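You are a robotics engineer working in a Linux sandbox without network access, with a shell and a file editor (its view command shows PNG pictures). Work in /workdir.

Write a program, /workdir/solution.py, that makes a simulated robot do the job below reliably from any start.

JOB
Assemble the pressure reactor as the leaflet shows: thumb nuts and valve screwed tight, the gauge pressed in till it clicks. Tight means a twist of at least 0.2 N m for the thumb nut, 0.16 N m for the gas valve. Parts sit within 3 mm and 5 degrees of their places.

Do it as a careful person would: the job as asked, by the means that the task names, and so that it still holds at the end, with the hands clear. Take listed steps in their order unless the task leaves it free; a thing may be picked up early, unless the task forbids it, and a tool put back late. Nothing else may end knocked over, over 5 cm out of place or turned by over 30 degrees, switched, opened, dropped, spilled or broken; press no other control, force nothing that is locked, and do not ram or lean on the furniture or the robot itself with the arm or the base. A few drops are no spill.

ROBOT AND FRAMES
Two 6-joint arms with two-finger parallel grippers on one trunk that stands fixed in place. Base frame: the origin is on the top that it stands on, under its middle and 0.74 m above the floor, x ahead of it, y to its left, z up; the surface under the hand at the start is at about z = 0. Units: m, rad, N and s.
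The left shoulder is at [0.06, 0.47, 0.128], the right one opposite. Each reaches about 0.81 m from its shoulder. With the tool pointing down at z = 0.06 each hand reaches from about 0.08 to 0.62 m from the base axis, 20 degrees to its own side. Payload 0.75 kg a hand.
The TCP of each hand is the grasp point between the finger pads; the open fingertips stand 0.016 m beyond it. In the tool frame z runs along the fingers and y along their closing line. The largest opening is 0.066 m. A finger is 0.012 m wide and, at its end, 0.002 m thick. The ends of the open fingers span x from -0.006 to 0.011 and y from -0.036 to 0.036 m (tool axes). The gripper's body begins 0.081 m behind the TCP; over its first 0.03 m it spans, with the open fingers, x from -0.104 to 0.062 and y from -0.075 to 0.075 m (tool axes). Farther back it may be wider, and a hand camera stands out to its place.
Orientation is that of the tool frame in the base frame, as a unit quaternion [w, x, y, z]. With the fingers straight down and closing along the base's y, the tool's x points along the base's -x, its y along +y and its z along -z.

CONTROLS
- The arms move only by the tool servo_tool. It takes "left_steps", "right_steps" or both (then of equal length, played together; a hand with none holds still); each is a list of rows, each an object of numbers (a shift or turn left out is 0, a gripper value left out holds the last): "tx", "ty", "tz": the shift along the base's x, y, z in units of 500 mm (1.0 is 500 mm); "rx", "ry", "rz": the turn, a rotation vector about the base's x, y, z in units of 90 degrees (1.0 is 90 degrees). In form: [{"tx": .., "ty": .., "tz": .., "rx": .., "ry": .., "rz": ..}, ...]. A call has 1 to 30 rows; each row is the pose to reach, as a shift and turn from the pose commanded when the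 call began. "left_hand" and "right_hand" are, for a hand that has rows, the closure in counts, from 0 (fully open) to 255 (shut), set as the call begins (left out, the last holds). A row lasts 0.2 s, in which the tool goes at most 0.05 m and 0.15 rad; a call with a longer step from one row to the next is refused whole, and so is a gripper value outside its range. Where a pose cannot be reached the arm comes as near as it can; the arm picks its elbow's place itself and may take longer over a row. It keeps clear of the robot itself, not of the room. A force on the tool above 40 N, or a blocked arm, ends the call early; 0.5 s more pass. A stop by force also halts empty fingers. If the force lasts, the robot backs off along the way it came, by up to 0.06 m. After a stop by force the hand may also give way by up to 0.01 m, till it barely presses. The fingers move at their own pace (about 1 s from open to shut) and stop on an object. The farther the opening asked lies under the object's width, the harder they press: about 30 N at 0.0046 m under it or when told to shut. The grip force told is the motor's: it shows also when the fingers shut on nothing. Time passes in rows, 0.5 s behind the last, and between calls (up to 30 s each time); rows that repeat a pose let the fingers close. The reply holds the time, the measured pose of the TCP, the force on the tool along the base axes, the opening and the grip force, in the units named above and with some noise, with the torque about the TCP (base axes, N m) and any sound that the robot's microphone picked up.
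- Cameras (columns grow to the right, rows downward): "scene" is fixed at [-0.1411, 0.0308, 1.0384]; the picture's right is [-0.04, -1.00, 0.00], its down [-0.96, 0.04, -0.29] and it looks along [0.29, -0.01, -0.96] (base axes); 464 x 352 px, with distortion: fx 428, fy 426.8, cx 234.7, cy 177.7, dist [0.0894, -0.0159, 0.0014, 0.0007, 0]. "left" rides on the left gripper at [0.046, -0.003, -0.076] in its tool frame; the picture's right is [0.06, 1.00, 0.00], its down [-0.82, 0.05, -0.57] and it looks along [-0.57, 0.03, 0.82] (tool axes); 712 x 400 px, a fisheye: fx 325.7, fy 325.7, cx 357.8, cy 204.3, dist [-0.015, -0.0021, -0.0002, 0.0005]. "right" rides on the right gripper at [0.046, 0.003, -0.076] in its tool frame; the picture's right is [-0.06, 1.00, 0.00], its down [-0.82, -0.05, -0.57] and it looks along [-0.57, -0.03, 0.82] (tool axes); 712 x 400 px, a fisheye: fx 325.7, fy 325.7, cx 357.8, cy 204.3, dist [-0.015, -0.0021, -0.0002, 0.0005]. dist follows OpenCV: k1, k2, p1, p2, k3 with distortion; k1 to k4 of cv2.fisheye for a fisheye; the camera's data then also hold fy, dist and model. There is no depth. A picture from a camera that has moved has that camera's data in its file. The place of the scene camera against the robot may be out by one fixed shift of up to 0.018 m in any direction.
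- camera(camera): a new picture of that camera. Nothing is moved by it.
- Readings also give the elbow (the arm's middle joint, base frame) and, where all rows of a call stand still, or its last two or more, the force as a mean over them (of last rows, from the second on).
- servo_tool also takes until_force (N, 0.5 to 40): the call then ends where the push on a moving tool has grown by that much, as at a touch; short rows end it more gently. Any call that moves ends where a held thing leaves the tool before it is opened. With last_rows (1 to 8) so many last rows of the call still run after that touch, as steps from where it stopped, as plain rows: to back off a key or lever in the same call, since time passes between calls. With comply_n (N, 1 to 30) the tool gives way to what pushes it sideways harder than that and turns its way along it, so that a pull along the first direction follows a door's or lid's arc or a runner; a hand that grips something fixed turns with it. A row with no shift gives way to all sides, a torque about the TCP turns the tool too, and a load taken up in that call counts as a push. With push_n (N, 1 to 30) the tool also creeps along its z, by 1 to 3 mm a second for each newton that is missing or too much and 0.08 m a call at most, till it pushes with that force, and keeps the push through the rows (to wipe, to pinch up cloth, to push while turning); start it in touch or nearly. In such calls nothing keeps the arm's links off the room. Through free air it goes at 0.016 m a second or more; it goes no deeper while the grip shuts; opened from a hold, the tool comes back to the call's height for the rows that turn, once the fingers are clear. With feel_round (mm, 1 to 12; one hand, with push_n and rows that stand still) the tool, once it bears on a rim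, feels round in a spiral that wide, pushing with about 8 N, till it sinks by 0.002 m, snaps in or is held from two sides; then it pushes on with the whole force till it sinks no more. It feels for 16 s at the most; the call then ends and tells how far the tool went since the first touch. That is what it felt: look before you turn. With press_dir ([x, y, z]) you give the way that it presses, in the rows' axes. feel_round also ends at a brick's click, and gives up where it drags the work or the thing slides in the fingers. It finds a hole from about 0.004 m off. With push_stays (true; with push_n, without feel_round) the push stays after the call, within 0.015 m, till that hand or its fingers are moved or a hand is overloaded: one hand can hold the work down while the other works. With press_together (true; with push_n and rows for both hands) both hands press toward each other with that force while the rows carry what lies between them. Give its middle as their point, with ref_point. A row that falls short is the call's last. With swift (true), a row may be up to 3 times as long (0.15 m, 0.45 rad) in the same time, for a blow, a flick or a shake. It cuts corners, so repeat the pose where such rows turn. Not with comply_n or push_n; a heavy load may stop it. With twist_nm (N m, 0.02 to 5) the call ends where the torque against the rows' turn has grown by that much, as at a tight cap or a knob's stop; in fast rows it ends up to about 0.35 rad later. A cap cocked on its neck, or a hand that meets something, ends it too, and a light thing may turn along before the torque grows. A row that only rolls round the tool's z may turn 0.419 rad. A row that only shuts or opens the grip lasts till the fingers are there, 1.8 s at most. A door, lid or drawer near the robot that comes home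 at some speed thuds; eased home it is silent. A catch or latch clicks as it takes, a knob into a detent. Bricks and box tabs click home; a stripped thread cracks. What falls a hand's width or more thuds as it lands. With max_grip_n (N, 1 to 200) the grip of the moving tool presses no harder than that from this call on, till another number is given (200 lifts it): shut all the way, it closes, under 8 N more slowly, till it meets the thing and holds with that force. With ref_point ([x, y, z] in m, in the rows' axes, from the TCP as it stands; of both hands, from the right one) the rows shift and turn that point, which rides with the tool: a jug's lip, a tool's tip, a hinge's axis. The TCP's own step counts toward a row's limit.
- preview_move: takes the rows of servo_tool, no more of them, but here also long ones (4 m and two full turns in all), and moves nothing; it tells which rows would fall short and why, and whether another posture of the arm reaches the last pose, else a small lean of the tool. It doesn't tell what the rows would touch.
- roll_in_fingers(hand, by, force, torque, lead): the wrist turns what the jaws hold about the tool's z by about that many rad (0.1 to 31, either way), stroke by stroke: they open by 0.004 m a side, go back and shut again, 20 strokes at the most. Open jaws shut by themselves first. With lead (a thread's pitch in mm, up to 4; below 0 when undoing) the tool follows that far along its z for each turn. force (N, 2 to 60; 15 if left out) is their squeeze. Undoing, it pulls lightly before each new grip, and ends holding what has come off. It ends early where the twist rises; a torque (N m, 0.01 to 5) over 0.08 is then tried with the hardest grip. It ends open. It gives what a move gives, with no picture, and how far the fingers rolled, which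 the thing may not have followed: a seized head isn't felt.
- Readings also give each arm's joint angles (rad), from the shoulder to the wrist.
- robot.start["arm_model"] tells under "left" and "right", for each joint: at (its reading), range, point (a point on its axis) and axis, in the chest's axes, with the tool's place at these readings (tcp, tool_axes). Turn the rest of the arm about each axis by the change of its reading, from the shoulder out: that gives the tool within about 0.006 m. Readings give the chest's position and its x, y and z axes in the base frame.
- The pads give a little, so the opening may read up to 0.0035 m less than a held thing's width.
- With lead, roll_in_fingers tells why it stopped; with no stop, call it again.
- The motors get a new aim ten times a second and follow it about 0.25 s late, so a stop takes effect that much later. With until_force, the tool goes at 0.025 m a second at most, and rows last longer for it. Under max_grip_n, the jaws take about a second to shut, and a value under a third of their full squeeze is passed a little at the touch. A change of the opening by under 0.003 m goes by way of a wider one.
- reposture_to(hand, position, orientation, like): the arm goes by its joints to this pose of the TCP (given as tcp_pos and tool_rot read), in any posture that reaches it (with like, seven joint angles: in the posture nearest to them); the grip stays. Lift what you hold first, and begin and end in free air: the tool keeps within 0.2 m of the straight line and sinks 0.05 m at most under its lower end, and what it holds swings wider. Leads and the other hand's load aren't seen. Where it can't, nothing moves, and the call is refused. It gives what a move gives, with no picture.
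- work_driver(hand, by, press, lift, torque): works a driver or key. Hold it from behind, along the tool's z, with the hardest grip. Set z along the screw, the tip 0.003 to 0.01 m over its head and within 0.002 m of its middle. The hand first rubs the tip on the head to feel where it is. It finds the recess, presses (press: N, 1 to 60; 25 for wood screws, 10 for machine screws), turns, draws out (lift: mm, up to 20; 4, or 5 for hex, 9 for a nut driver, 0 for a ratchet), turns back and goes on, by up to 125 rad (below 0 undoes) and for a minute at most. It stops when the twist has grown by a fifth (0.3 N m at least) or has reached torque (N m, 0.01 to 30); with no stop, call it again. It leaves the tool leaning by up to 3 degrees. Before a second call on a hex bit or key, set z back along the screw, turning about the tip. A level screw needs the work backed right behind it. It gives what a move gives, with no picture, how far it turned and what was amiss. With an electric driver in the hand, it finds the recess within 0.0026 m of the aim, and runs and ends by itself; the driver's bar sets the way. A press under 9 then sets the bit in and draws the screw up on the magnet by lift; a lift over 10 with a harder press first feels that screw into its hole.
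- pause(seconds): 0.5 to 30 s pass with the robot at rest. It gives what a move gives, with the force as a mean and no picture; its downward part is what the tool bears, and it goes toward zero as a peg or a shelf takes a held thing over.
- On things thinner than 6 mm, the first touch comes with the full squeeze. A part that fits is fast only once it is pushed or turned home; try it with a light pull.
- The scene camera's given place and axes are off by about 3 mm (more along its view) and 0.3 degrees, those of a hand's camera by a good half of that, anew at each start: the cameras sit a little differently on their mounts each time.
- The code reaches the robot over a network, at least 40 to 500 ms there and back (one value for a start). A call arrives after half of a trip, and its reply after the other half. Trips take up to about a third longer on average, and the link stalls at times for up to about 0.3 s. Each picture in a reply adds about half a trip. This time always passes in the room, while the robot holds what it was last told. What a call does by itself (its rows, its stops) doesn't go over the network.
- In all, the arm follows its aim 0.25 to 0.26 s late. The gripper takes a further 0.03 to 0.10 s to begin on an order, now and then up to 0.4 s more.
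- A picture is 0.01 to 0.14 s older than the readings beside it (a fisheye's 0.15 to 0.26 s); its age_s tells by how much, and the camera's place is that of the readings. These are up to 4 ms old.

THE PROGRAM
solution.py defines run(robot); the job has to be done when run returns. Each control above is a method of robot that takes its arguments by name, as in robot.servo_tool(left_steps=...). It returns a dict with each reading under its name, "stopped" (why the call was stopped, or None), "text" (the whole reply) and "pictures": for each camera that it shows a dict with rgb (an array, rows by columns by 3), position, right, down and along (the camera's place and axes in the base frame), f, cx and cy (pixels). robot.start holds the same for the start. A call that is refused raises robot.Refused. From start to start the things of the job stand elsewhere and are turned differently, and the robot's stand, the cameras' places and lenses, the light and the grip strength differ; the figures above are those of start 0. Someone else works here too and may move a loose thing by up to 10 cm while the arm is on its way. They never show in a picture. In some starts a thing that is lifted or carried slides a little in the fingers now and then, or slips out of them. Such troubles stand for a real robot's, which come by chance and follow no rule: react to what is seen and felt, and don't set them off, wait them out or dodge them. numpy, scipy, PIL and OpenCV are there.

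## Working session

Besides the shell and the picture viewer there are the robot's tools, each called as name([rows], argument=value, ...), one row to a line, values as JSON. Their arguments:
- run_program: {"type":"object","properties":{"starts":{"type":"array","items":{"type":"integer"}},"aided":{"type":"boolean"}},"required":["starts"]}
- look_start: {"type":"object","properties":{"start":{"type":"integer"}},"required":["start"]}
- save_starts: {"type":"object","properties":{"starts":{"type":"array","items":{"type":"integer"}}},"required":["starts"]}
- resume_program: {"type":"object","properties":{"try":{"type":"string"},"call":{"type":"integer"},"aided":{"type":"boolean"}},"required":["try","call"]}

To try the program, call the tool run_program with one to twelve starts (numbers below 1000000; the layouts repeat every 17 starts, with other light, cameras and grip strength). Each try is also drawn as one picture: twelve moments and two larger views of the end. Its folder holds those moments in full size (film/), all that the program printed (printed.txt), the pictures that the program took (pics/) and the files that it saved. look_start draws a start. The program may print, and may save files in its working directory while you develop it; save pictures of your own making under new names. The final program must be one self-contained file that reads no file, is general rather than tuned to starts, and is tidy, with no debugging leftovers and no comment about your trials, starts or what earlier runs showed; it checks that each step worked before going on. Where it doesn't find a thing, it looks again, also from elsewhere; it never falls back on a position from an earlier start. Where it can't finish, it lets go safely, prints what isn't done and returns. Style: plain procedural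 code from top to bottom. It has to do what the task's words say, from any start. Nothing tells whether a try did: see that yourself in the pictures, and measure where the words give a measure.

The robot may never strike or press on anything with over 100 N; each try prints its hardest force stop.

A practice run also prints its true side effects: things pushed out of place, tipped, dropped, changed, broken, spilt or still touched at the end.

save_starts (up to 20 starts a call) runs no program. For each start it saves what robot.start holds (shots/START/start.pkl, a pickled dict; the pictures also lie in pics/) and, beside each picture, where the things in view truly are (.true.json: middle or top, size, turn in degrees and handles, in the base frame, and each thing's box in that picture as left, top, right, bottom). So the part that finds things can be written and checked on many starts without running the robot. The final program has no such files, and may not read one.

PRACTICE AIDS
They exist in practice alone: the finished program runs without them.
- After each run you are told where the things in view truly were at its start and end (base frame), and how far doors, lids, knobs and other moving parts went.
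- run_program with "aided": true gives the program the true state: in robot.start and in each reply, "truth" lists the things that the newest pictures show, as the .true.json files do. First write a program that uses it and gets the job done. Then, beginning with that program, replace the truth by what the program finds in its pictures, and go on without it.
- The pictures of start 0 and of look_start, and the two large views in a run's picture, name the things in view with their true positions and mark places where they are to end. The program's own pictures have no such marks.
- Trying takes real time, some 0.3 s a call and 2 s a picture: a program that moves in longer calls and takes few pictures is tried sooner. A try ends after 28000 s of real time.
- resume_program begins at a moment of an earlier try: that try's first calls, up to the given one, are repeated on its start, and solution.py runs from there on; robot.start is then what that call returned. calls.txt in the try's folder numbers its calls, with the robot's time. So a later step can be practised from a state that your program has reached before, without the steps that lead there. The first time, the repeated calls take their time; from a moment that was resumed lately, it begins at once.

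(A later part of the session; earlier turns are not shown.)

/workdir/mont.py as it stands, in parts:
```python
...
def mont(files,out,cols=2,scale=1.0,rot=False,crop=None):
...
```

```bash
cd /workdir; cat > kin.py <<'EOF'
import numpy as np
from scipy.spatial.transform import Rotation as Rot
def q2R(q): return Rot.from_quat([q[1],q[2],q[3],q[0]]).as_matrix()
DOWN=np.diag([-1.,1.,-1.])
def rv(v): return Rot.from_rotvec(v).as_matrix()
def Rx(a): c,s=np.cos(a),np.sin(a); return np.array([[1,0,0],[0,c,-s],[0,s,c]])
def Ry(a): c,s=np.cos(a),np.sin(a); return np.array([[c,0,s],[0,1,0],[-s,0,c]])
def Rz(a): c,s=np.cos(a),np.sin(a); return np.array([[c,-s,0],[s,c,0],[0,0,1]])
D=np.pi/180
SH={'left':np.array([0.06,0.47,0.128]),'right':np.array([0.06,-0.47,0.128])}
SG={'left':-1,'right':1}
L1,B1,L2,L3=0.30594,0.19740,0.3,0.1997
LO=np.array([-3.054,-1.815,0.035,-3.054,-1.8326,-3.054]); HI=np.array([3.054,1.2217,3.1067,3.054,2.199,3.054])
def joints(r,h): return np.delete(np.array(r[h+'_joint angles']),2)
def fk(h,q,full=False):
    s=SG[h]; A=Rz(s*q[0]); e=SH[h]+A@Ry(q[1]+B1)@[0,0,L1]
    B=A@Ry(q[1]+q[3-1]); w=e+B@[0,0,L2]
    R=B@Rz(s*q[3])@Ry(q[4])@Rz(s*q[5]); p=w+R[:,2]*L3
    return (p,R,e,w) if full else (p,R)
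def ik(h,p,R):
    s=SG[h]; w=p-R[:,2]*L3-SH[h]; az=np.arctan2(w[1],w[0]); r=np.hypot(w[0],w[1]); d=np.hypot(r,w[2])
    c=(d*d-L1*L1-L2*L2)/(2*L1*L2)
    if abs(c)>1: return None
    b=np.arccos(c); a=np.arctan2(r,w[2])-np.arctan2(L2*np.sin(b),L1+L2*c)
    M=(Rz(az)@Ry(a+b)).T@R
    q4=np.arctan2(M[1,2],M[0,2]); q5=np.arccos(np.clip(M[2,2],-1,1)); q6=np.arctan2(M[2,1],-M[2,0])
    if abs(q4)>np.pi/2+0.6: q4-=np.sign(q4)*np.pi; q5=-q5; q6-=np.sign(q6)*np.pi
    return np.array([s*az,a-B1,b+B1,s*q4,q5,s*q6])
if __name__=='__main__':
    import pickle
    for i in range(0,17,3):
        s=pickle.load(open(f'shots/{i}/start.pkl','rb'))
        for h in SH:
            q=joints(s,h); p,R=fk(h,q); Rt=q2R(s[h+'_tool_rot'])
            print(i,h,((p-s[h+'_tcp_pos'])*1e3).round(1),(Rot.from_matrix(R@Rt.T).as_rotvec()/D).round(2),(ik(h,np.array(s[h+'_tcp_pos']),Rt)-q).round(3))
    for h,q,p,r in [('left',[0.749, -0.332,1.833, -0.016, 1.656, 2.307],[0.2489, 0.2988, 0.2523],[0.007, -0.703, 0.711, 0.009])]:
        P,R=fk(h,q); print(P-p,Rot.from_matrix(R@q2R(r).T).as_rotvec()/D)
EOF
python3 kin.py
```

```text
0 left [ 0.3 -0.3 -0.5] [ 0.08  0.12 -0.06] [ 0.    -0.003  0.002 -0.001 -0.002  0.001]
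0 right [ 0.1  0.5 -0.6] [-0.04  0.05 -0.03] [-0.    -0.003  0.002 -0.001 -0.    -0.001]
3 left [ 0.7 -0.1 -0.7] [ 0.19  0.17 -0.06] [ 0.001 -0.005  0.005 -0.    -0.005  0.002]
3 right [0.1 0.6 0.3] [0.06 0.07 0.11] [ 0.    -0.003  0.006 -0.002 -0.002  0.002]
6 left [-0.1 -0.3  0.3] [-0.03  0.12 -0.11] [ 0.    -0.002  0.003 -0.002 -0.002  0.002]
6 right [ 0.4  0.2 -0.6] [-0.15  0.18 -0.06] [ 0.001 -0.004  0.005 -0.001 -0.004 -0.   ]
9 left [ 0.  -0.6 -0.6] [ 0.09  0.04 -0.15] [-0.001 -0.003  0.003  0.    -0.001  0.002]
9 right [0.4 0.2 0.1] [0.15 0.05 0.02] [ 0.002 -0.     0.001 -0.002  0.001  0.002]
12 left [ 0.2 -0.6 -0.3] [ 0.1  -0.01 -0.  ] [-0.001 -0.003  0.003  0.001 -0.001 -0.001]
12 right [ 0.5 -0.   0.2] [0.   0.08 0.06] [ 0.    -0.003  0.003  0.    -0.002  0.001]
15 left [ 0.2 -0.7 -0.1] [-0.02  0.04 -0.14] [-0.    -0.003  0.004 -0.001 -0.001  0.002]
15 right [ 0. -0. -0.] [-0.06 -0.04  0.  ] [-0.    -0.     0.001  0.001 -0.001 -0.   ]
[ 0.00012147 -0.00019218  0.00014381] [-0.02705424 -0.12946198 -0.01530693]
```

```bash
cd /workdir; cat > body.py <<'EOF'
import pickle,time
cmd={}
LOG=[]
def rows_for(p0,R0,poses):
    return [dict(zip(['tx','ty','tz','rx','ry','rz'],map(float,np.r_[(p-p0)/0.5,Rot.from_matrix(R@R0.T).as_rotvec()/(np.pi/2)]))) for p,R in poses]
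def jmove(robot,h,q1,hold=0,**kw):
    q0=cmd[h]['q']; n=1
    while True:
        P=[fk(h,q0+(q1-q0)*k/n) for k in range(n+1)]
        if all(np.linalg.norm(a[0]-b[0])<0.045 and np.linalg.norm(Rot.from_matrix(a[1]@b[1].T).as_rotvec())<0.14 for a,b in zip(P,P[1:])): break
        n+=1
    P=P[1:]+[P[-1]]*hold
    while P:
        c,P=P[:18],P[18:]
        r=robot.servo_tool(**{h+'_steps':rows_for(cmd[h]['p'],cmd[h]['R'],c)},**kw)
        cmd[h].update(p=c[-1][0],R=c[-1][1])
    cmd[h]['q']=q1
    return r
def snap(robot,h,r):
    c=robot.camera(camera=h)
    LOG.append(dict(h=h,pic=c['pictures'][h],r={k:v for k,v in r.items() if k not in('pictures','text')},cmd=dict(cmd[h]),truth=c.get('truth')))
BOX=np.array([[x,y,z] for x in(-.11,.065) for y in(-.075,.075) for z in(-.08,-.15)]+[[0,0,.016]])
def run(robot):
    s=robot.start; rng=np.random.default_rng(1); t0=time.time()
    for h in SH:
        cmd[h]=dict(p=np.array(s[h+'_tcp_pos']),R=q2R(s[h+'_tool_rot']),q=joints(s,h))
    park={h:ik(h,np.array([0.22,-SG[h]*0.38,0.3]),DOWN) for h in SH}
    for h in SH: jmove(robot,h,park[h])
    for h in SH:
        k=0
        while k<16:
            p=np.array([rng.uniform(.12,.36),-SG[h]*rng.uniform(-0.08,.32),rng.uniform(.19,.3)])
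            t=rng.uniform(0,2*np.pi); R=rv(np.array([np.cos(t),np.sin(t),0])*rng.uniform(0,45 if k%2 else 8)*D)@Rz(rng.uniform(-150,150)*D)@DOWN
            q=ik(h,p,R)
            if q is None or (q<LO+.1).any() or (q>HI-.1).any() or q[2]<.45 or q[4]<.4: continue
            cam=p+R@[.046,0,-.076]; al=R@[-.57,0,.82]
            if al[2]>-.4: continue
            hit=cam-al*cam[2]/al[2]
            if np.linalg.norm(hit[:2]-[.29,-.03])>.17: continue
            ok=True
            for f in np.linspace(0,1,12):
                pp,RR=fk(h,cmd[h]['q']*(1-f)+q*f); X=BOX@RR.T+pp
                if (X[:,2]<.17).any() or ((X[:,0]>.36+X[:,2]*.5)&(X[:,2]<.3)).any() or (X[:,0]<.03).any() or (X[:,0]>.52).any() or ((X[:,1]<-.36)&(X[:,2]<.23)).any(): ok=False
            if not ok: continue
            r=jmove(robot,h,q,hold=1); snap(robot,h,r); k+=1
            print(h,k,(np.array(r[h+'_tcp_pos'])-p).round(4),(joints(r,h)-q).round(3),r['stopped'],r['time'],round(time.time()-t0))
        jmove(robot,h,park[h])
    pickle.dump(LOG,open('log.pkl','wb'))
EOF
sed '/^if __name__/,$d' kin.py > solution.py; cat body.py >> solution.py
```

```text
(no output)
```

run_program(starts=[0,4,9], aided=true)

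```text
start 0: the program ran to its end; ended at 116 s after 73 calls; force stops 0; side effects: none; picture: runs/003_start0/film.png
truly, at the start (base frame, m): white liner middle [0.181, 0.331, 0.046], turned 105.0 degrees; liner lid middle [0.477, 0.231, 0.008], turned 62.0 degrees; red gasket middle [0.142, 0.156, 0.029], turned -86.0 degrees; reactor head middle [0.252, 0.164, 0.041], turned -86.0 degrees; thumb nut middle [0.086, -0.203, 0.016], turned -143.0 degrees; thumb nut middle [0.208, -0.339, 0.016], turned -116.0 degrees; thumb nut middle [0.147, 0.04, 0.016], turned 89.0 degrees; thumb nut middle [0.268, 0.029, 0.016], turned 34.0 degrees; gas valve middle [0.119, -0.143, 0.03], turned 107.0 degrees; pressure gauge middle [0.177, -0.368, 0.019], turned -23.0 degrees; leaflet middle [0.475, -0.202, 0.133], turned -88.0 degrees; parts board middle [0.207, 0.16, 0.016], turned -86.0 degrees; parts board middle [0.215, -0.26, 0.012], turned -90.0 degrees
truly, at the end (base frame, m): white liner middle [0.181, 0.331, 0.046], turned 105.0 degrees; liner lid middle [0.477, 0.231, 0.008], turned 62.0 degrees; red gasket middle [0.142, 0.156, 0.029], turned -86.0 degrees; reactor head middle [0.252, 0.164, 0.041], turned -86.0 degrees; thumb nut middle [0.086, -0.203, 0.016], turned -143.0 degrees; thumb nut middle [0.208, -0.339, 0.016], turned -116.0 degrees; thumb nut middle [0.147, 0.04, 0.016], turned 89.0 degrees; thumb nut middle [0.268, 0.029, 0.016], turned 34.0 degrees; gas valve middle [0.119, -0.143, 0.03], turned 107.0 degrees; pressure gauge middle [0.177, -0.368, 0.019], turned -23.0 degrees; yellow sample tube middle [0.207, -0.565, 0.101], turned -90.0 degrees; green sample tube middle [0.259, -0.565, 0.101], turned -90.0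 degrees; red sample tube middle [0.311, -0.565, 0.101], turned -90.0 degrees; blue sample tube middle [0.363, -0.565, 0.101], turned -90.0 degrees; parts board middle [0.215, -0.26, 0.012], turned -90.0 degrees; tube holder middle [0.285, -0.565, 0.026], turned -90.0 degrees
 0.018  0.022 -0.01 ] None 18.8 25
left 6 [ 0.0008 -0.0006  0.0041] [-0.008  0.007 -0.017  0.01   0.012  0.003] None 21.9 30
left 7 [-0.0044  0.0045  0.0004] [-0.004 -0.011  0.012  0.019  0.011 -0.006] None 24.1 34
left 8 [-0.0037  0.0033 -0.    ] [-0.003 -0.016  0.023  0.015 -0.006 -0.004] None 25.6 38
left 9 [ 0.0009  0.003  -0.0005] [ 0.005 -0.007  0.012 -0.018 -0.001 -0.002] None 29.0 43
left 10 [ 0.0032 -0.0014 -0.007 ] [-0.005  0.033 -0.011  0.012  0.01   0.013] None 33.0 50
left 11 [-0.0004 -0.0019 -0.0076] [-0.008  0.03  -0.015  0.02   0.017 -0.011] None 35.1 55
left 12 [-0.0041  0.0009  0.002 ] [ 0.     0.006 -0.01   0.014  0.028  0.007] None 37.7 60
left 13 [ 0.0001 -0.0017 -0.0124] [ 0.005  0.023  0.004 -0.009 -0.002  0.001] None 42.9 67
left 14 [-0.0008 -0.0035 -0.0033] [-0.003  0.02  -0.014  0.019  0.006  0.001] None 45.9 72
left 15 [-0.0014  0.0043  0.0005] [-0.    -0.011  0.016  0.001  0.002  0.002] None 48.0 76
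left 16 [-0.0014  0.002   0.002 ] [ 0.003 -0.01   0.007 -0.006 -0.004  0.005] None 50.2 80
right 1 [-0.0012 -0.0036  0.0045] [-0.014  0.01  -0.027  0.017  0.045 -0.006] None 56.4 89
right 2 [ 0.0035 -0.0005  0.0026] [-0.028  0.027 -0.031  0.016  0.034 -0.021] None 58.3 93
right 3 [-0.0027 -0.0069  0.0033] [-0.014 -0.008  0.002  0.019  0.03  -0.009] None 60.5 97
right 4 [ 0.001  -0.0031  0.0043] [-0.005 -0.009  0.003  0.005  0.003 -0.007] None 63.2 102
right 5 [0.0027 0.0014 0.0001] [-0.012  0.036 -0.036  0.016  0.039 -0.001] None 66.2 106
right 6 [ 0.0008 -0.0028  0.0042] [-0.007 -0.014  0.002  0.009  0.001 -0.014] None 68.8 111
right 7 [0.0003 0.0002 0.0025] [-0.016  0.017 -0.023  0.02   0.027 -0.015] None 70.9 115
right 8 [-0.0007 -0.0032  0.0027] [ 0.012 -0.004 -0.009 -0.034  0.023  0.027] None 76.1 121
right 9 [-0.0003  0.0009  0.0008] [-0.012  0.022 -0.026  0.022  0.035 -0.014] None 82.4 129
right 10 [-0.0004 -0.0032  0.0058] [ 0.003 -0.018  0.004 -0.014  0.002  0.016] None 86.8 135
right 11 [0.0012 0.0017 0.0057] [-0.02   0.018 -0.032  0.022  0.029 -0.019] None 90.1 140
right 12 [-0.0005 -0.0028  0.0022] [ 0.005  0.052 -0.111 -0.016  0.096  0.009] None 96.0 147
right 13 [0.0005 0.0014 0.0026] [-0.015  0.022 -0.029  0.021  0.03  -0.016] None 100.4 152
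right 14 [-0.0006 -0.0022  0.0045] [-0.005 -0.011 -0.001  0.009  0.002 -0.013] None 103.1 156
right 15 [ 0.0003  0.0002 -0.0018] [-0.009  0.031 -0.029  0.014  0.042 -0.006] None 106.1 160
right 16 [-0.0035 -0.0029  0.0025] [ 0.012 -0.008 -0.009 -0.037  0.013  0.03 ] None 112.5 167

start 4: the program ran to its end; ended at 125 s after 73 calls; force stops 0; side effects: none; picture: runs/003_start4/film.png
truly, at the start (base frame, m): white liner middle [0.379, 0.097, 0.046], turned -11.0 degrees; liner lid middle [0.057, 0.295, 0.008], turned 80.0 degrees; red gasket middle [0.165, 0.272, 0.029], turned -84.0 degrees; reactor head middle [0.275, 0.284, 0.041], turned -84.0 degrees; thumb nut middle [0.187, -0.017, 0.016], turned -78.0 degrees; thumb nut middle [0.1, -0.01, 0.016], turned 83.0 degrees; thumb nut middle [0.344, -0.221, 0.016], turned -156.0 degrees; thumb nut middle [0.2, -0.084, 0.028], turned -131.0 degrees; gas valve middle [0.36, 0.028, 0.03], turned -113.0 degrees; pressure gauge middle [0.159, 0.083, 0.038], turned -10.0 degrees; parts board middle [0.265, -0.11, 0.012], turned -90.0 degrees; parts board middle [0.23, 0.279, 0.016], turned -84.0 degrees; leaflet middle [0.522, 0.004, 0.133], turned -90.0 degrees; yellow sample tube middle [0.257, -0.415, 0.101], turned -90.0 degrees; green sample tube middle [0.309, -0.415, 0.101], turned -90.0 degrees; red sample tube middle [0.361, -0.415, 0.101], turned -90.0 degrees
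truly, at the end (base frame, m): white liner middle [0.379, 0.097, 0.046], turned -11.0 degrees; liner lid middle [0.057, 0.295, 0.008], turned 80.0 degrees; red gasket middle [0.165, 0.272, 0.029], turned -84.0 degrees; reactor head middle [0.275, 0.284, 0.041], turned -84.0 degrees; thumb nut middle [0.187, -0.017, 0.016], turned -78.0 degrees; thumb nut middle [0.1, -0.01, 0.016], turned 83.0 degrees; thumb nut middle [0.344, -0.221, 0.016], turned -156.0 degrees; thumb nut middle [0.2, -0.084, 0.028], turned -131.0 degrees; gas valve middle [0.36, 0.028, 0.03], turned -113.0 degrees; pressure gauge middle [0.159, 0.083, 0.038], turned -10.0 degrees; yellow sample tube middle [0.257, -0.415, 0.101], turned -90.0 degrees; green sample tube middle [0.309, -0.415, 0.101], turned -90.0 degrees; red sample tube middle [0.361, -0.415, 0.101], turned -90.0 degrees; blue sample tube middle [0.413, -0.415, 0.101], turned -90.0 degrees; parts board middle [0.23, 0.279, 0.016], turned -84.0 degrees; tube holder middle [0.335, -0.415, 0.026], turned -90.0 degrees
024 -0.029  0.021  0.03  -0.031] None 20.5 27
left 6 [0.0036 0.001  0.0044] [-0.022  0.011 -0.019  0.01   0.016 -0.013] None 23.9 31
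left 7 [-0.0002  0.0045  0.004 ] [-0.016 -0.012 -0.     0.019  0.015 -0.015] None 26.2 37
left 8 [-0.0029  0.0001  0.0014] [-0.003 -0.004  0.002  0.019  0.004 -0.004] None 28.0 40
left 9 [-0.0008  0.004   0.0014] [ 0.008 -0.005  0.005 -0.022  0.01   0.005] None 31.6 45
left 10 [ 0.0042 -0.002  -0.0055] [-0.007  0.036 -0.02   0.018  0.016  0.02 ] None 35.8 52
left 11 [-0.0014 -0.0047 -0.0043] [-0.001  0.035 -0.035  0.015  0.026 -0.005] None 38.1 56
left 12 [-0.0009 -0.0003  0.0021] [-0.005  0.024 -0.037  0.017  0.042  0.002] None 40.9 61
left 13 [-0.     -0.0026 -0.0151] [ 0.007  0.035 -0.004 -0.013  0.007  0.003] None 46.4 69
left 14 [-0.0012 -0.0045 -0.0047] [-0.     0.022 -0.012  0.016  0.003 -0.003] None 49.7 73
left 15 [0.0013 0.0052 0.0002] [-0.006 -0.016  0.021 -0.002 -0.005 -0.006] None 52.1 77
left 16 [-0.002   0.0021  0.0006] [ 0.008 -0.011  0.01  -0.017 -0.006  0.009] None 54.6 81
right 1 [-0.0011 -0.004   0.0067] [-0.014  0.014 -0.039  0.015  0.059 -0.004] None 61.1 89
right 2 [0.0048 0.0002 0.007 ] [-0.033  0.038 -0.054  0.021  0.046 -0.028] None 63.3 94
right 3 [-0.0014 -0.0035  0.0035] [-0.012  0.    -0.012  0.017  0.028 -0.011] None 65.7 98
right 4 [-0.0012 -0.0014  0.0054] [-0.002 -0.011  0.001  0.006 -0.    -0.004] None 68.7 102
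right 5 [0.0035 0.0016 0.0013] [-0.015  0.04  -0.043  0.021  0.045 -0.003] None 71.9 107
right 6 [-0.0006 -0.0014  0.0063] [-0.006 -0.01  -0.01   0.012  0.008 -0.011] None 74.7 112
right 7 [0.0005 0.0001 0.0049] [-0.016  0.021 -0.036  0.019  0.039 -0.011] None 77.1 116
right 8 [-0.0009 -0.006   0.0022] [ 0.008 -0.011  0.    -0.029  0.025  0.024] None 82.6 123
right 9 [0.0006 0.0005 0.0012] [-0.016  0.025 -0.03   0.022  0.039 -0.018] None 89.2 130
right 10 [-0.0004 -0.0024  0.0083] [ 0.003 -0.018 -0.003 -0.014  0.007  0.008] None 93.8 137
right 11 [0.0011 0.0003 0.0066] [-0.028  0.014 -0.032  0.026  0.032 -0.023] None 97.4 142
right 12 [ 0.0001 -0.0014  0.0029] [ 0.005  0.058 -0.122 -0.017  0.096  0.013] None 103.6 148
right 13 [0.0008 0.0006 0.0027] [-0.018  0.022 -0.027  0.02   0.034 -0.023] None 108.2 153
right 14 [ 0.0003 -0.0037  0.005 ] [-0.01  -0.016  0.004  0.012 -0.001 -0.02 ] None 111.2 157
right 15 [ 0.0008 -0.0016 -0.0007] [-0.016  0.028 -0.027  0.018  0.047 -0.007] None 114.5 162
right 16 [-0.0019 -0.0039  0.0029] [ 0.007 -0.007 -0.014 -0.036  0.02   0.028] None 121.2 169

start 9: the program ran to its end; ended at 123 s after 73 calls; force stops 0; side effects: none; picture: runs/003_start9/film.png
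truly, at the start (base frame, m): white liner middle [0.479, 0.374, 0.046], turned -167.0 degrees; liner lid middle [0.067, 0.311, 0.008], turned 95.0 degrees; red gasket middle [0.156, 0.133, 0.029], turned -79.0 degrees; reactor head middle [0.264, 0.154, 0.041], turned -79.0 degrees; thumb nut middle [0.043, -0.164, 0.016], turned -116.0 degrees; thumb nut middle [0.409, -0.16, 0.016], turned -78.0 degrees; thumb nut middle [0.309, -0.228, 0.013], turned -84.0 degrees; thumb nut middle [0.108, -0.169, 0.028], turned 75.0 degrees; gas valve middle [0.021, -0.249, 0.013], turned 103.0 degrees; pressure gauge middle [0.228, -0.315, 0.038], turned 10.0 degrees; parts board middle [0.22, 0.146, 0.016], turned -79.0 degrees; parts board middle [0.175, -0.194, 0.012], turned -84.0 degrees; leaflet middle [0.534, -0.09, 0.133], turned -90.0 degrees; green sample tube middle [0.309, -0.515, 0.101], turned -90.0 degrees; yellow sample tube middle [0.257, -0.515, 0.101], turned -90.0 degrees; red sample tube middle [0.361, -0.515, 0.101], turned -90.0 degrees
truly, at the end (base frame, m): white liner middle [0.479, 0.374, 0.046], turned -167.0 degrees; liner lid middle [0.067, 0.311, 0.008], turned 95.0 degrees; red gasket middle [0.156, 0.133, 0.029], turned -79.0 degrees; reactor head middle [0.264, 0.154, 0.041], turned -79.0 degrees; thumb nut middle [0.043, -0.164, 0.016], turned -116.0 degrees; thumb nut middle [0.409, -0.16, 0.016], turned -78.0 degrees; thumb nut middle [0.309, -0.228, 0.013], turned -84.0 degrees; thumb nut middle [0.108, -0.169, 0.028], turned 75.0 degrees; gas valve middle [0.021, -0.249, 0.013], turned 103.0 degrees; pressure gauge middle [0.228, -0.315, 0.038], turned 10.0 degrees; yellow sample tube middle [0.257, -0.515, 0.101], turned -90.0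 degrees; green sample tube middle [0.309, -0.515, 0.101], turned -90.0 degrees; blue sample tube middle [0.413, -0.515, 0.101], turned -90.0 degrees; tube holder middle [0.335, -0.515, 0.026], turned -90.0 degrees; parts board middle [0.175, -0.194, 0.012], turned -84.0 degrees; parts board middle [0.22, 0.146, 0.016], turned -79.0 degrees
 -0.033  0.021  0.034 -0.022] None 19.7 25
left 6 [0.0018 0.0006 0.0055] [-0.018  0.007 -0.02   0.013  0.019 -0.006] None 23.1 29
left 7 [-0.002   0.005   0.0038] [-0.013 -0.012  0.002  0.021  0.022 -0.02 ] None 25.4 34
left 8 [-0.0027  0.0015  0.0021] [-0.007 -0.005 -0.     0.021  0.009 -0.009] None 27.1 38
left 9 [0.0011 0.0022 0.0038] [ 0.005 -0.002 -0.011 -0.018  0.013  0.   ] None 30.7 44
left 10 [ 0.0038 -0.0018 -0.007 ] [-0.008  0.038 -0.017  0.019  0.017  0.014] None 34.8 50
left 11 [ 0.0002  0.0004 -0.0066] [-0.01   0.023 -0.008  0.018  0.017 -0.012] None 37.2 55
left 12 [-0.003   0.0017  0.004 ] [-0.005  0.012 -0.025  0.017  0.042  0.005] None 39.9 60
left 13 [ 0.0001 -0.0011 -0.0138] [ 0.005  0.03  -0.003 -0.008  0.01  -0.004] None 45.3 67
left 14 [ 0.0001 -0.0036 -0.0032] [-0.005  0.025 -0.021  0.016  0.015 -0.006] None 48.5 72
left 15 [0.0006 0.005  0.0042] [-0.009 -0.013  0.004  0.006  0.009 -0.008] None 50.8 76
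left 16 [-0.0016  0.0027  0.0025] [ 0.003 -0.015  0.012 -0.006 -0.006  0.003] None 53.1 80
right 1 [-0.003  -0.0039  0.0023] [-0.009  0.007 -0.015  0.015  0.038 -0.006] None 59.5 87
right 2 [0.0037 0.0011 0.0021] [-0.024  0.024 -0.026  0.016  0.02  -0.021] None 61.7 92
right 3 [-0.0014 -0.0037  0.0012] [-0.01   0.002 -0.005  0.017  0.025 -0.009] None 64.0 96
right 4 [ 0.0007 -0.0013 -0.0001] [-0.002 -0.011  0.02  -0.001 -0.014 -0.007] None 66.9 101
right 5 [ 0.0026  0.0019 -0.002 ] [-0.01   0.033 -0.024  0.014  0.025 -0.001] None 70.1 106
right 6 [-0.0001 -0.0025  0.002 ] [-0.004 -0.014  0.009  0.007 -0.004 -0.009] None 72.8 110
right 7 [0.0009 0.0024 0.0014] [-0.009  0.024 -0.025  0.017  0.022 -0.008] None 75.2 114
right 8 [-0.0009 -0.0046 -0.0018] [ 0.01  -0.004  0.003 -0.034  0.021  0.026] None 80.6 122
right 9 [ 0.0001  0.003  -0.0011] [-0.007  0.027 -0.025  0.019  0.025 -0.013] None 87.1 130
right 10 [ 0.0004 -0.0026  0.0042] [ 0.004 -0.014  0.005 -0.019 -0.003  0.008] None 91.7 136
right 11 [0.0016 0.0023 0.0029] [-0.018  0.014 -0.02   0.02   0.011 -0.014] None 95.2 141
right 12 [ 0.0004 -0.0015 -0.0015] [ 0.003  0.051 -0.094 -0.012  0.081  0.004] None 101.2 148
right 13 [0.0005 0.0012 0.0001] [-0.013  0.02  -0.019  0.018  0.021 -0.021] None 105.8 153
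right 14 [-0.0002 -0.0025  0.0005] [-0.003 -0.009  0.011  0.004 -0.006 -0.009] None 108.7 158
right 15 [ 0.0005  0.0008 -0.004 ] [-0.011  0.031 -0.022  0.019  0.031 -0.011] None 111.9 162
right 16 [-0.0034 -0.0028 -0.0015] [ 0.011 -0.003 -0.006 -0.036  0.015  0.021] None 118.7 170
```

```bash
cd /workdir; ls runs; cat runs/*start4/printed.txt; tail -n1 runs/*/printed.txt
```

```text
002_start0
003_start0
003_start4
003_start9
left 1 [-0.0009  0.0048  0.0026] [-0.022  0.004 -0.012  0.019  0.03  -0.008] None 7.7 9
left 2 [-0.0016  0.0038  0.0019] [-0.009  0.001 -0.003  0.013  0.021  0.005] None 9.6 12
left 3 [-0.001   0.002   0.0002] [ 0.008 -0.001  0.002 -0.015  0.007  0.006] None 14.1 17
left 4 [-0.0018 -0.0007 -0.0065] [-0.005  0.031 -0.019  0.02   0.034 -0.006] None 18.7 23
left 5 [ 0.0026 -0.0005  0.0012] [-0.02   0.024 -0.029  0.021  0.03  -0.031] None 20.5 27
left 6 [0.0036 0.001  0.0044] [-0.022  0.011 -0.019  0.01   0.016 -0.013] None 23.9 31
left 7 [-0.0002  0.0045  0.004 ] [-0.016 -0.012 -0.     0.019  0.015 -0.015] None 26.2 37
left 8 [-0.0029  0.0001  0.0014] [-0.003 -0.004  0.002  0.019  0.004 -0.004] None 28.0 40
left 9 [-0.0008  0.004   0.0014] [ 0.008 -0.005  0.005 -0.022  0.01   0.005] None 31.6 45
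left 10 [ 0.0042 -0.002  -0.0055] [-0.007  0.036 -0.02   0.018  0.016  0.02 ] None 35.8 52
left 11 [-0.0014 -0.0047 -0.0043] [-0.001  0.035 -0.035  0.015  0.026 -0.005] None 38.1 56
left 12 [-0.0009 -0.0003  0.0021] [-0.005  0.024 -0.037  0.017  0.042  0.002] None 40.9 61
left 13 [-0.     -0.0026 -0.0151] [ 0.007  0.035 -0.004 -0.013  0.007  0.003] None 46.4 69
left 14 [-0.0012 -0.0045 -0.0047] [-0.     0.022 -0.012  0.016  0.003 -0.003] None 49.7 73
left 15 [0.0013 0.0052 0.0002] [-0.006 -0.016  0.021 -0.002 -0.005 -0.006] None 52.1 77
left 16 [-0.002   0.0021  0.0006] [ 0.008 -0.011  0.01  -0.017 -0.006  0.009] None 54.6 81
right 1 [-0.0011 -0.004   0.0067] [-0.014  0.014 -0.039  0.015  0.059 -0.004] None 61.1 89
right 2 [0.0048 0.0002 0.007 ] [-0.033  0.038 -0.054  0.021  0.046 -0.028] None 63.3 94
right 3 [-0.0014 -0.0035  0.0035] [-0.012  0.    -0.012  0.017  0.028 -0.011] None 65.7 98
right 4 [-0.0012 -0.0014  0.0054] [-0.002 -0.011  0.001  0.006 -0.    -0.004] None 68.7 102
right 5 [0.0035 0.0016 0.0013] [-0.015  0.04  -0.043  0.021  0.045 -0.003] None 71.9 107
right 6 [-0.0006 -0.0014  0.0063] [-0.006 -0.01  -0.01   0.012  0.008 -0.011] None 74.7 112
right 7 [0.0005 0.0001 0.0049] [-0.016  0.021 -0.036  0.019  0.039 -0.011] None 77.1 116
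right 8 [-0.0009 -0.006   0.0022] [ 0.008 -0.011  0.    -0.029  0.025  0.024] None 82.6 123
right 9 [0.0006 0.0005 0.0012] [-0.016  0.025 -0.03   0.022  0.039 -0.018] None 89.2 130
right 10 [-0.0004 -0.0024  0.0083] [ 0.003 -0.018 -0.003 -0.014  0.007  0.008] None 93.8 137
right 11 [0.0011 0.0003 0.0066] [-0.028  0.014 -0.032  0.026  0.032 -0.023] None 97.4 142
right 12 [ 0.0001 -0.0014  0.0029] [ 0.005  0.058 -0.122 -0.017  0.096  0.013] None 103.6 148
right 13 [0.0008 0.0006 0.0027] [-0.018  0.022 -0.027  0.02   0.034 -0.023] None 108.2 153
right 14 [ 0.0003 -0.0037  0.005 ] [-0.01  -0.016  0.004  0.012 -0.001 -0.02 ] None 111.2 157
right 15 [ 0.0008 -0.0016 -0.0007] [-0.016  0.028 -0.027  0.018  0.047 -0.007] None 114.5 162
right 16 [-0.0019 -0.0039  0.0029] [ 0.007 -0.007 -0.014 -0.036  0.02   0.028] None 121.2 169
==> runs/002_start0/printed.txt <==
chest axes: [[1.0, 0.0, 0.0], [0.0, 1.0, 0.0], [0.0, 0.0, 1.0]]

==> runs/003_start0/printed.txt <==
right 16 [-0.0035 -0.0029  0.0025] [ 0.012 -0.008 -0.009 -0.037  0.013  0.03 ] None 112.5 167

==> runs/003_start4/printed.txt <==
right 16 [-0.0019 -0.0039  0.0029] [ 0.007 -0.007 -0.014 -0.036  0.02   0.028] None 121.2 169

==> runs/003_start9/printed.txt <==
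right 16 [-0.0034 -0.0028 -0.0015] [ 0.011 -0.003 -0.006 -0.036  0.015  0.021] None 118.7 170
```

```bash
cd /workdir
python3 -c "
import pickle,mont
L=pickle.load(open('runs/003_start0/log.pkl','rb'))
mont.mont([L[i]['pic']['rgb'][:,:,::-1].copy() for i in [0,2,5,9,16,19,24,28]],'tmp/m.png',2,1.0)"
```

```text
(no output)
```

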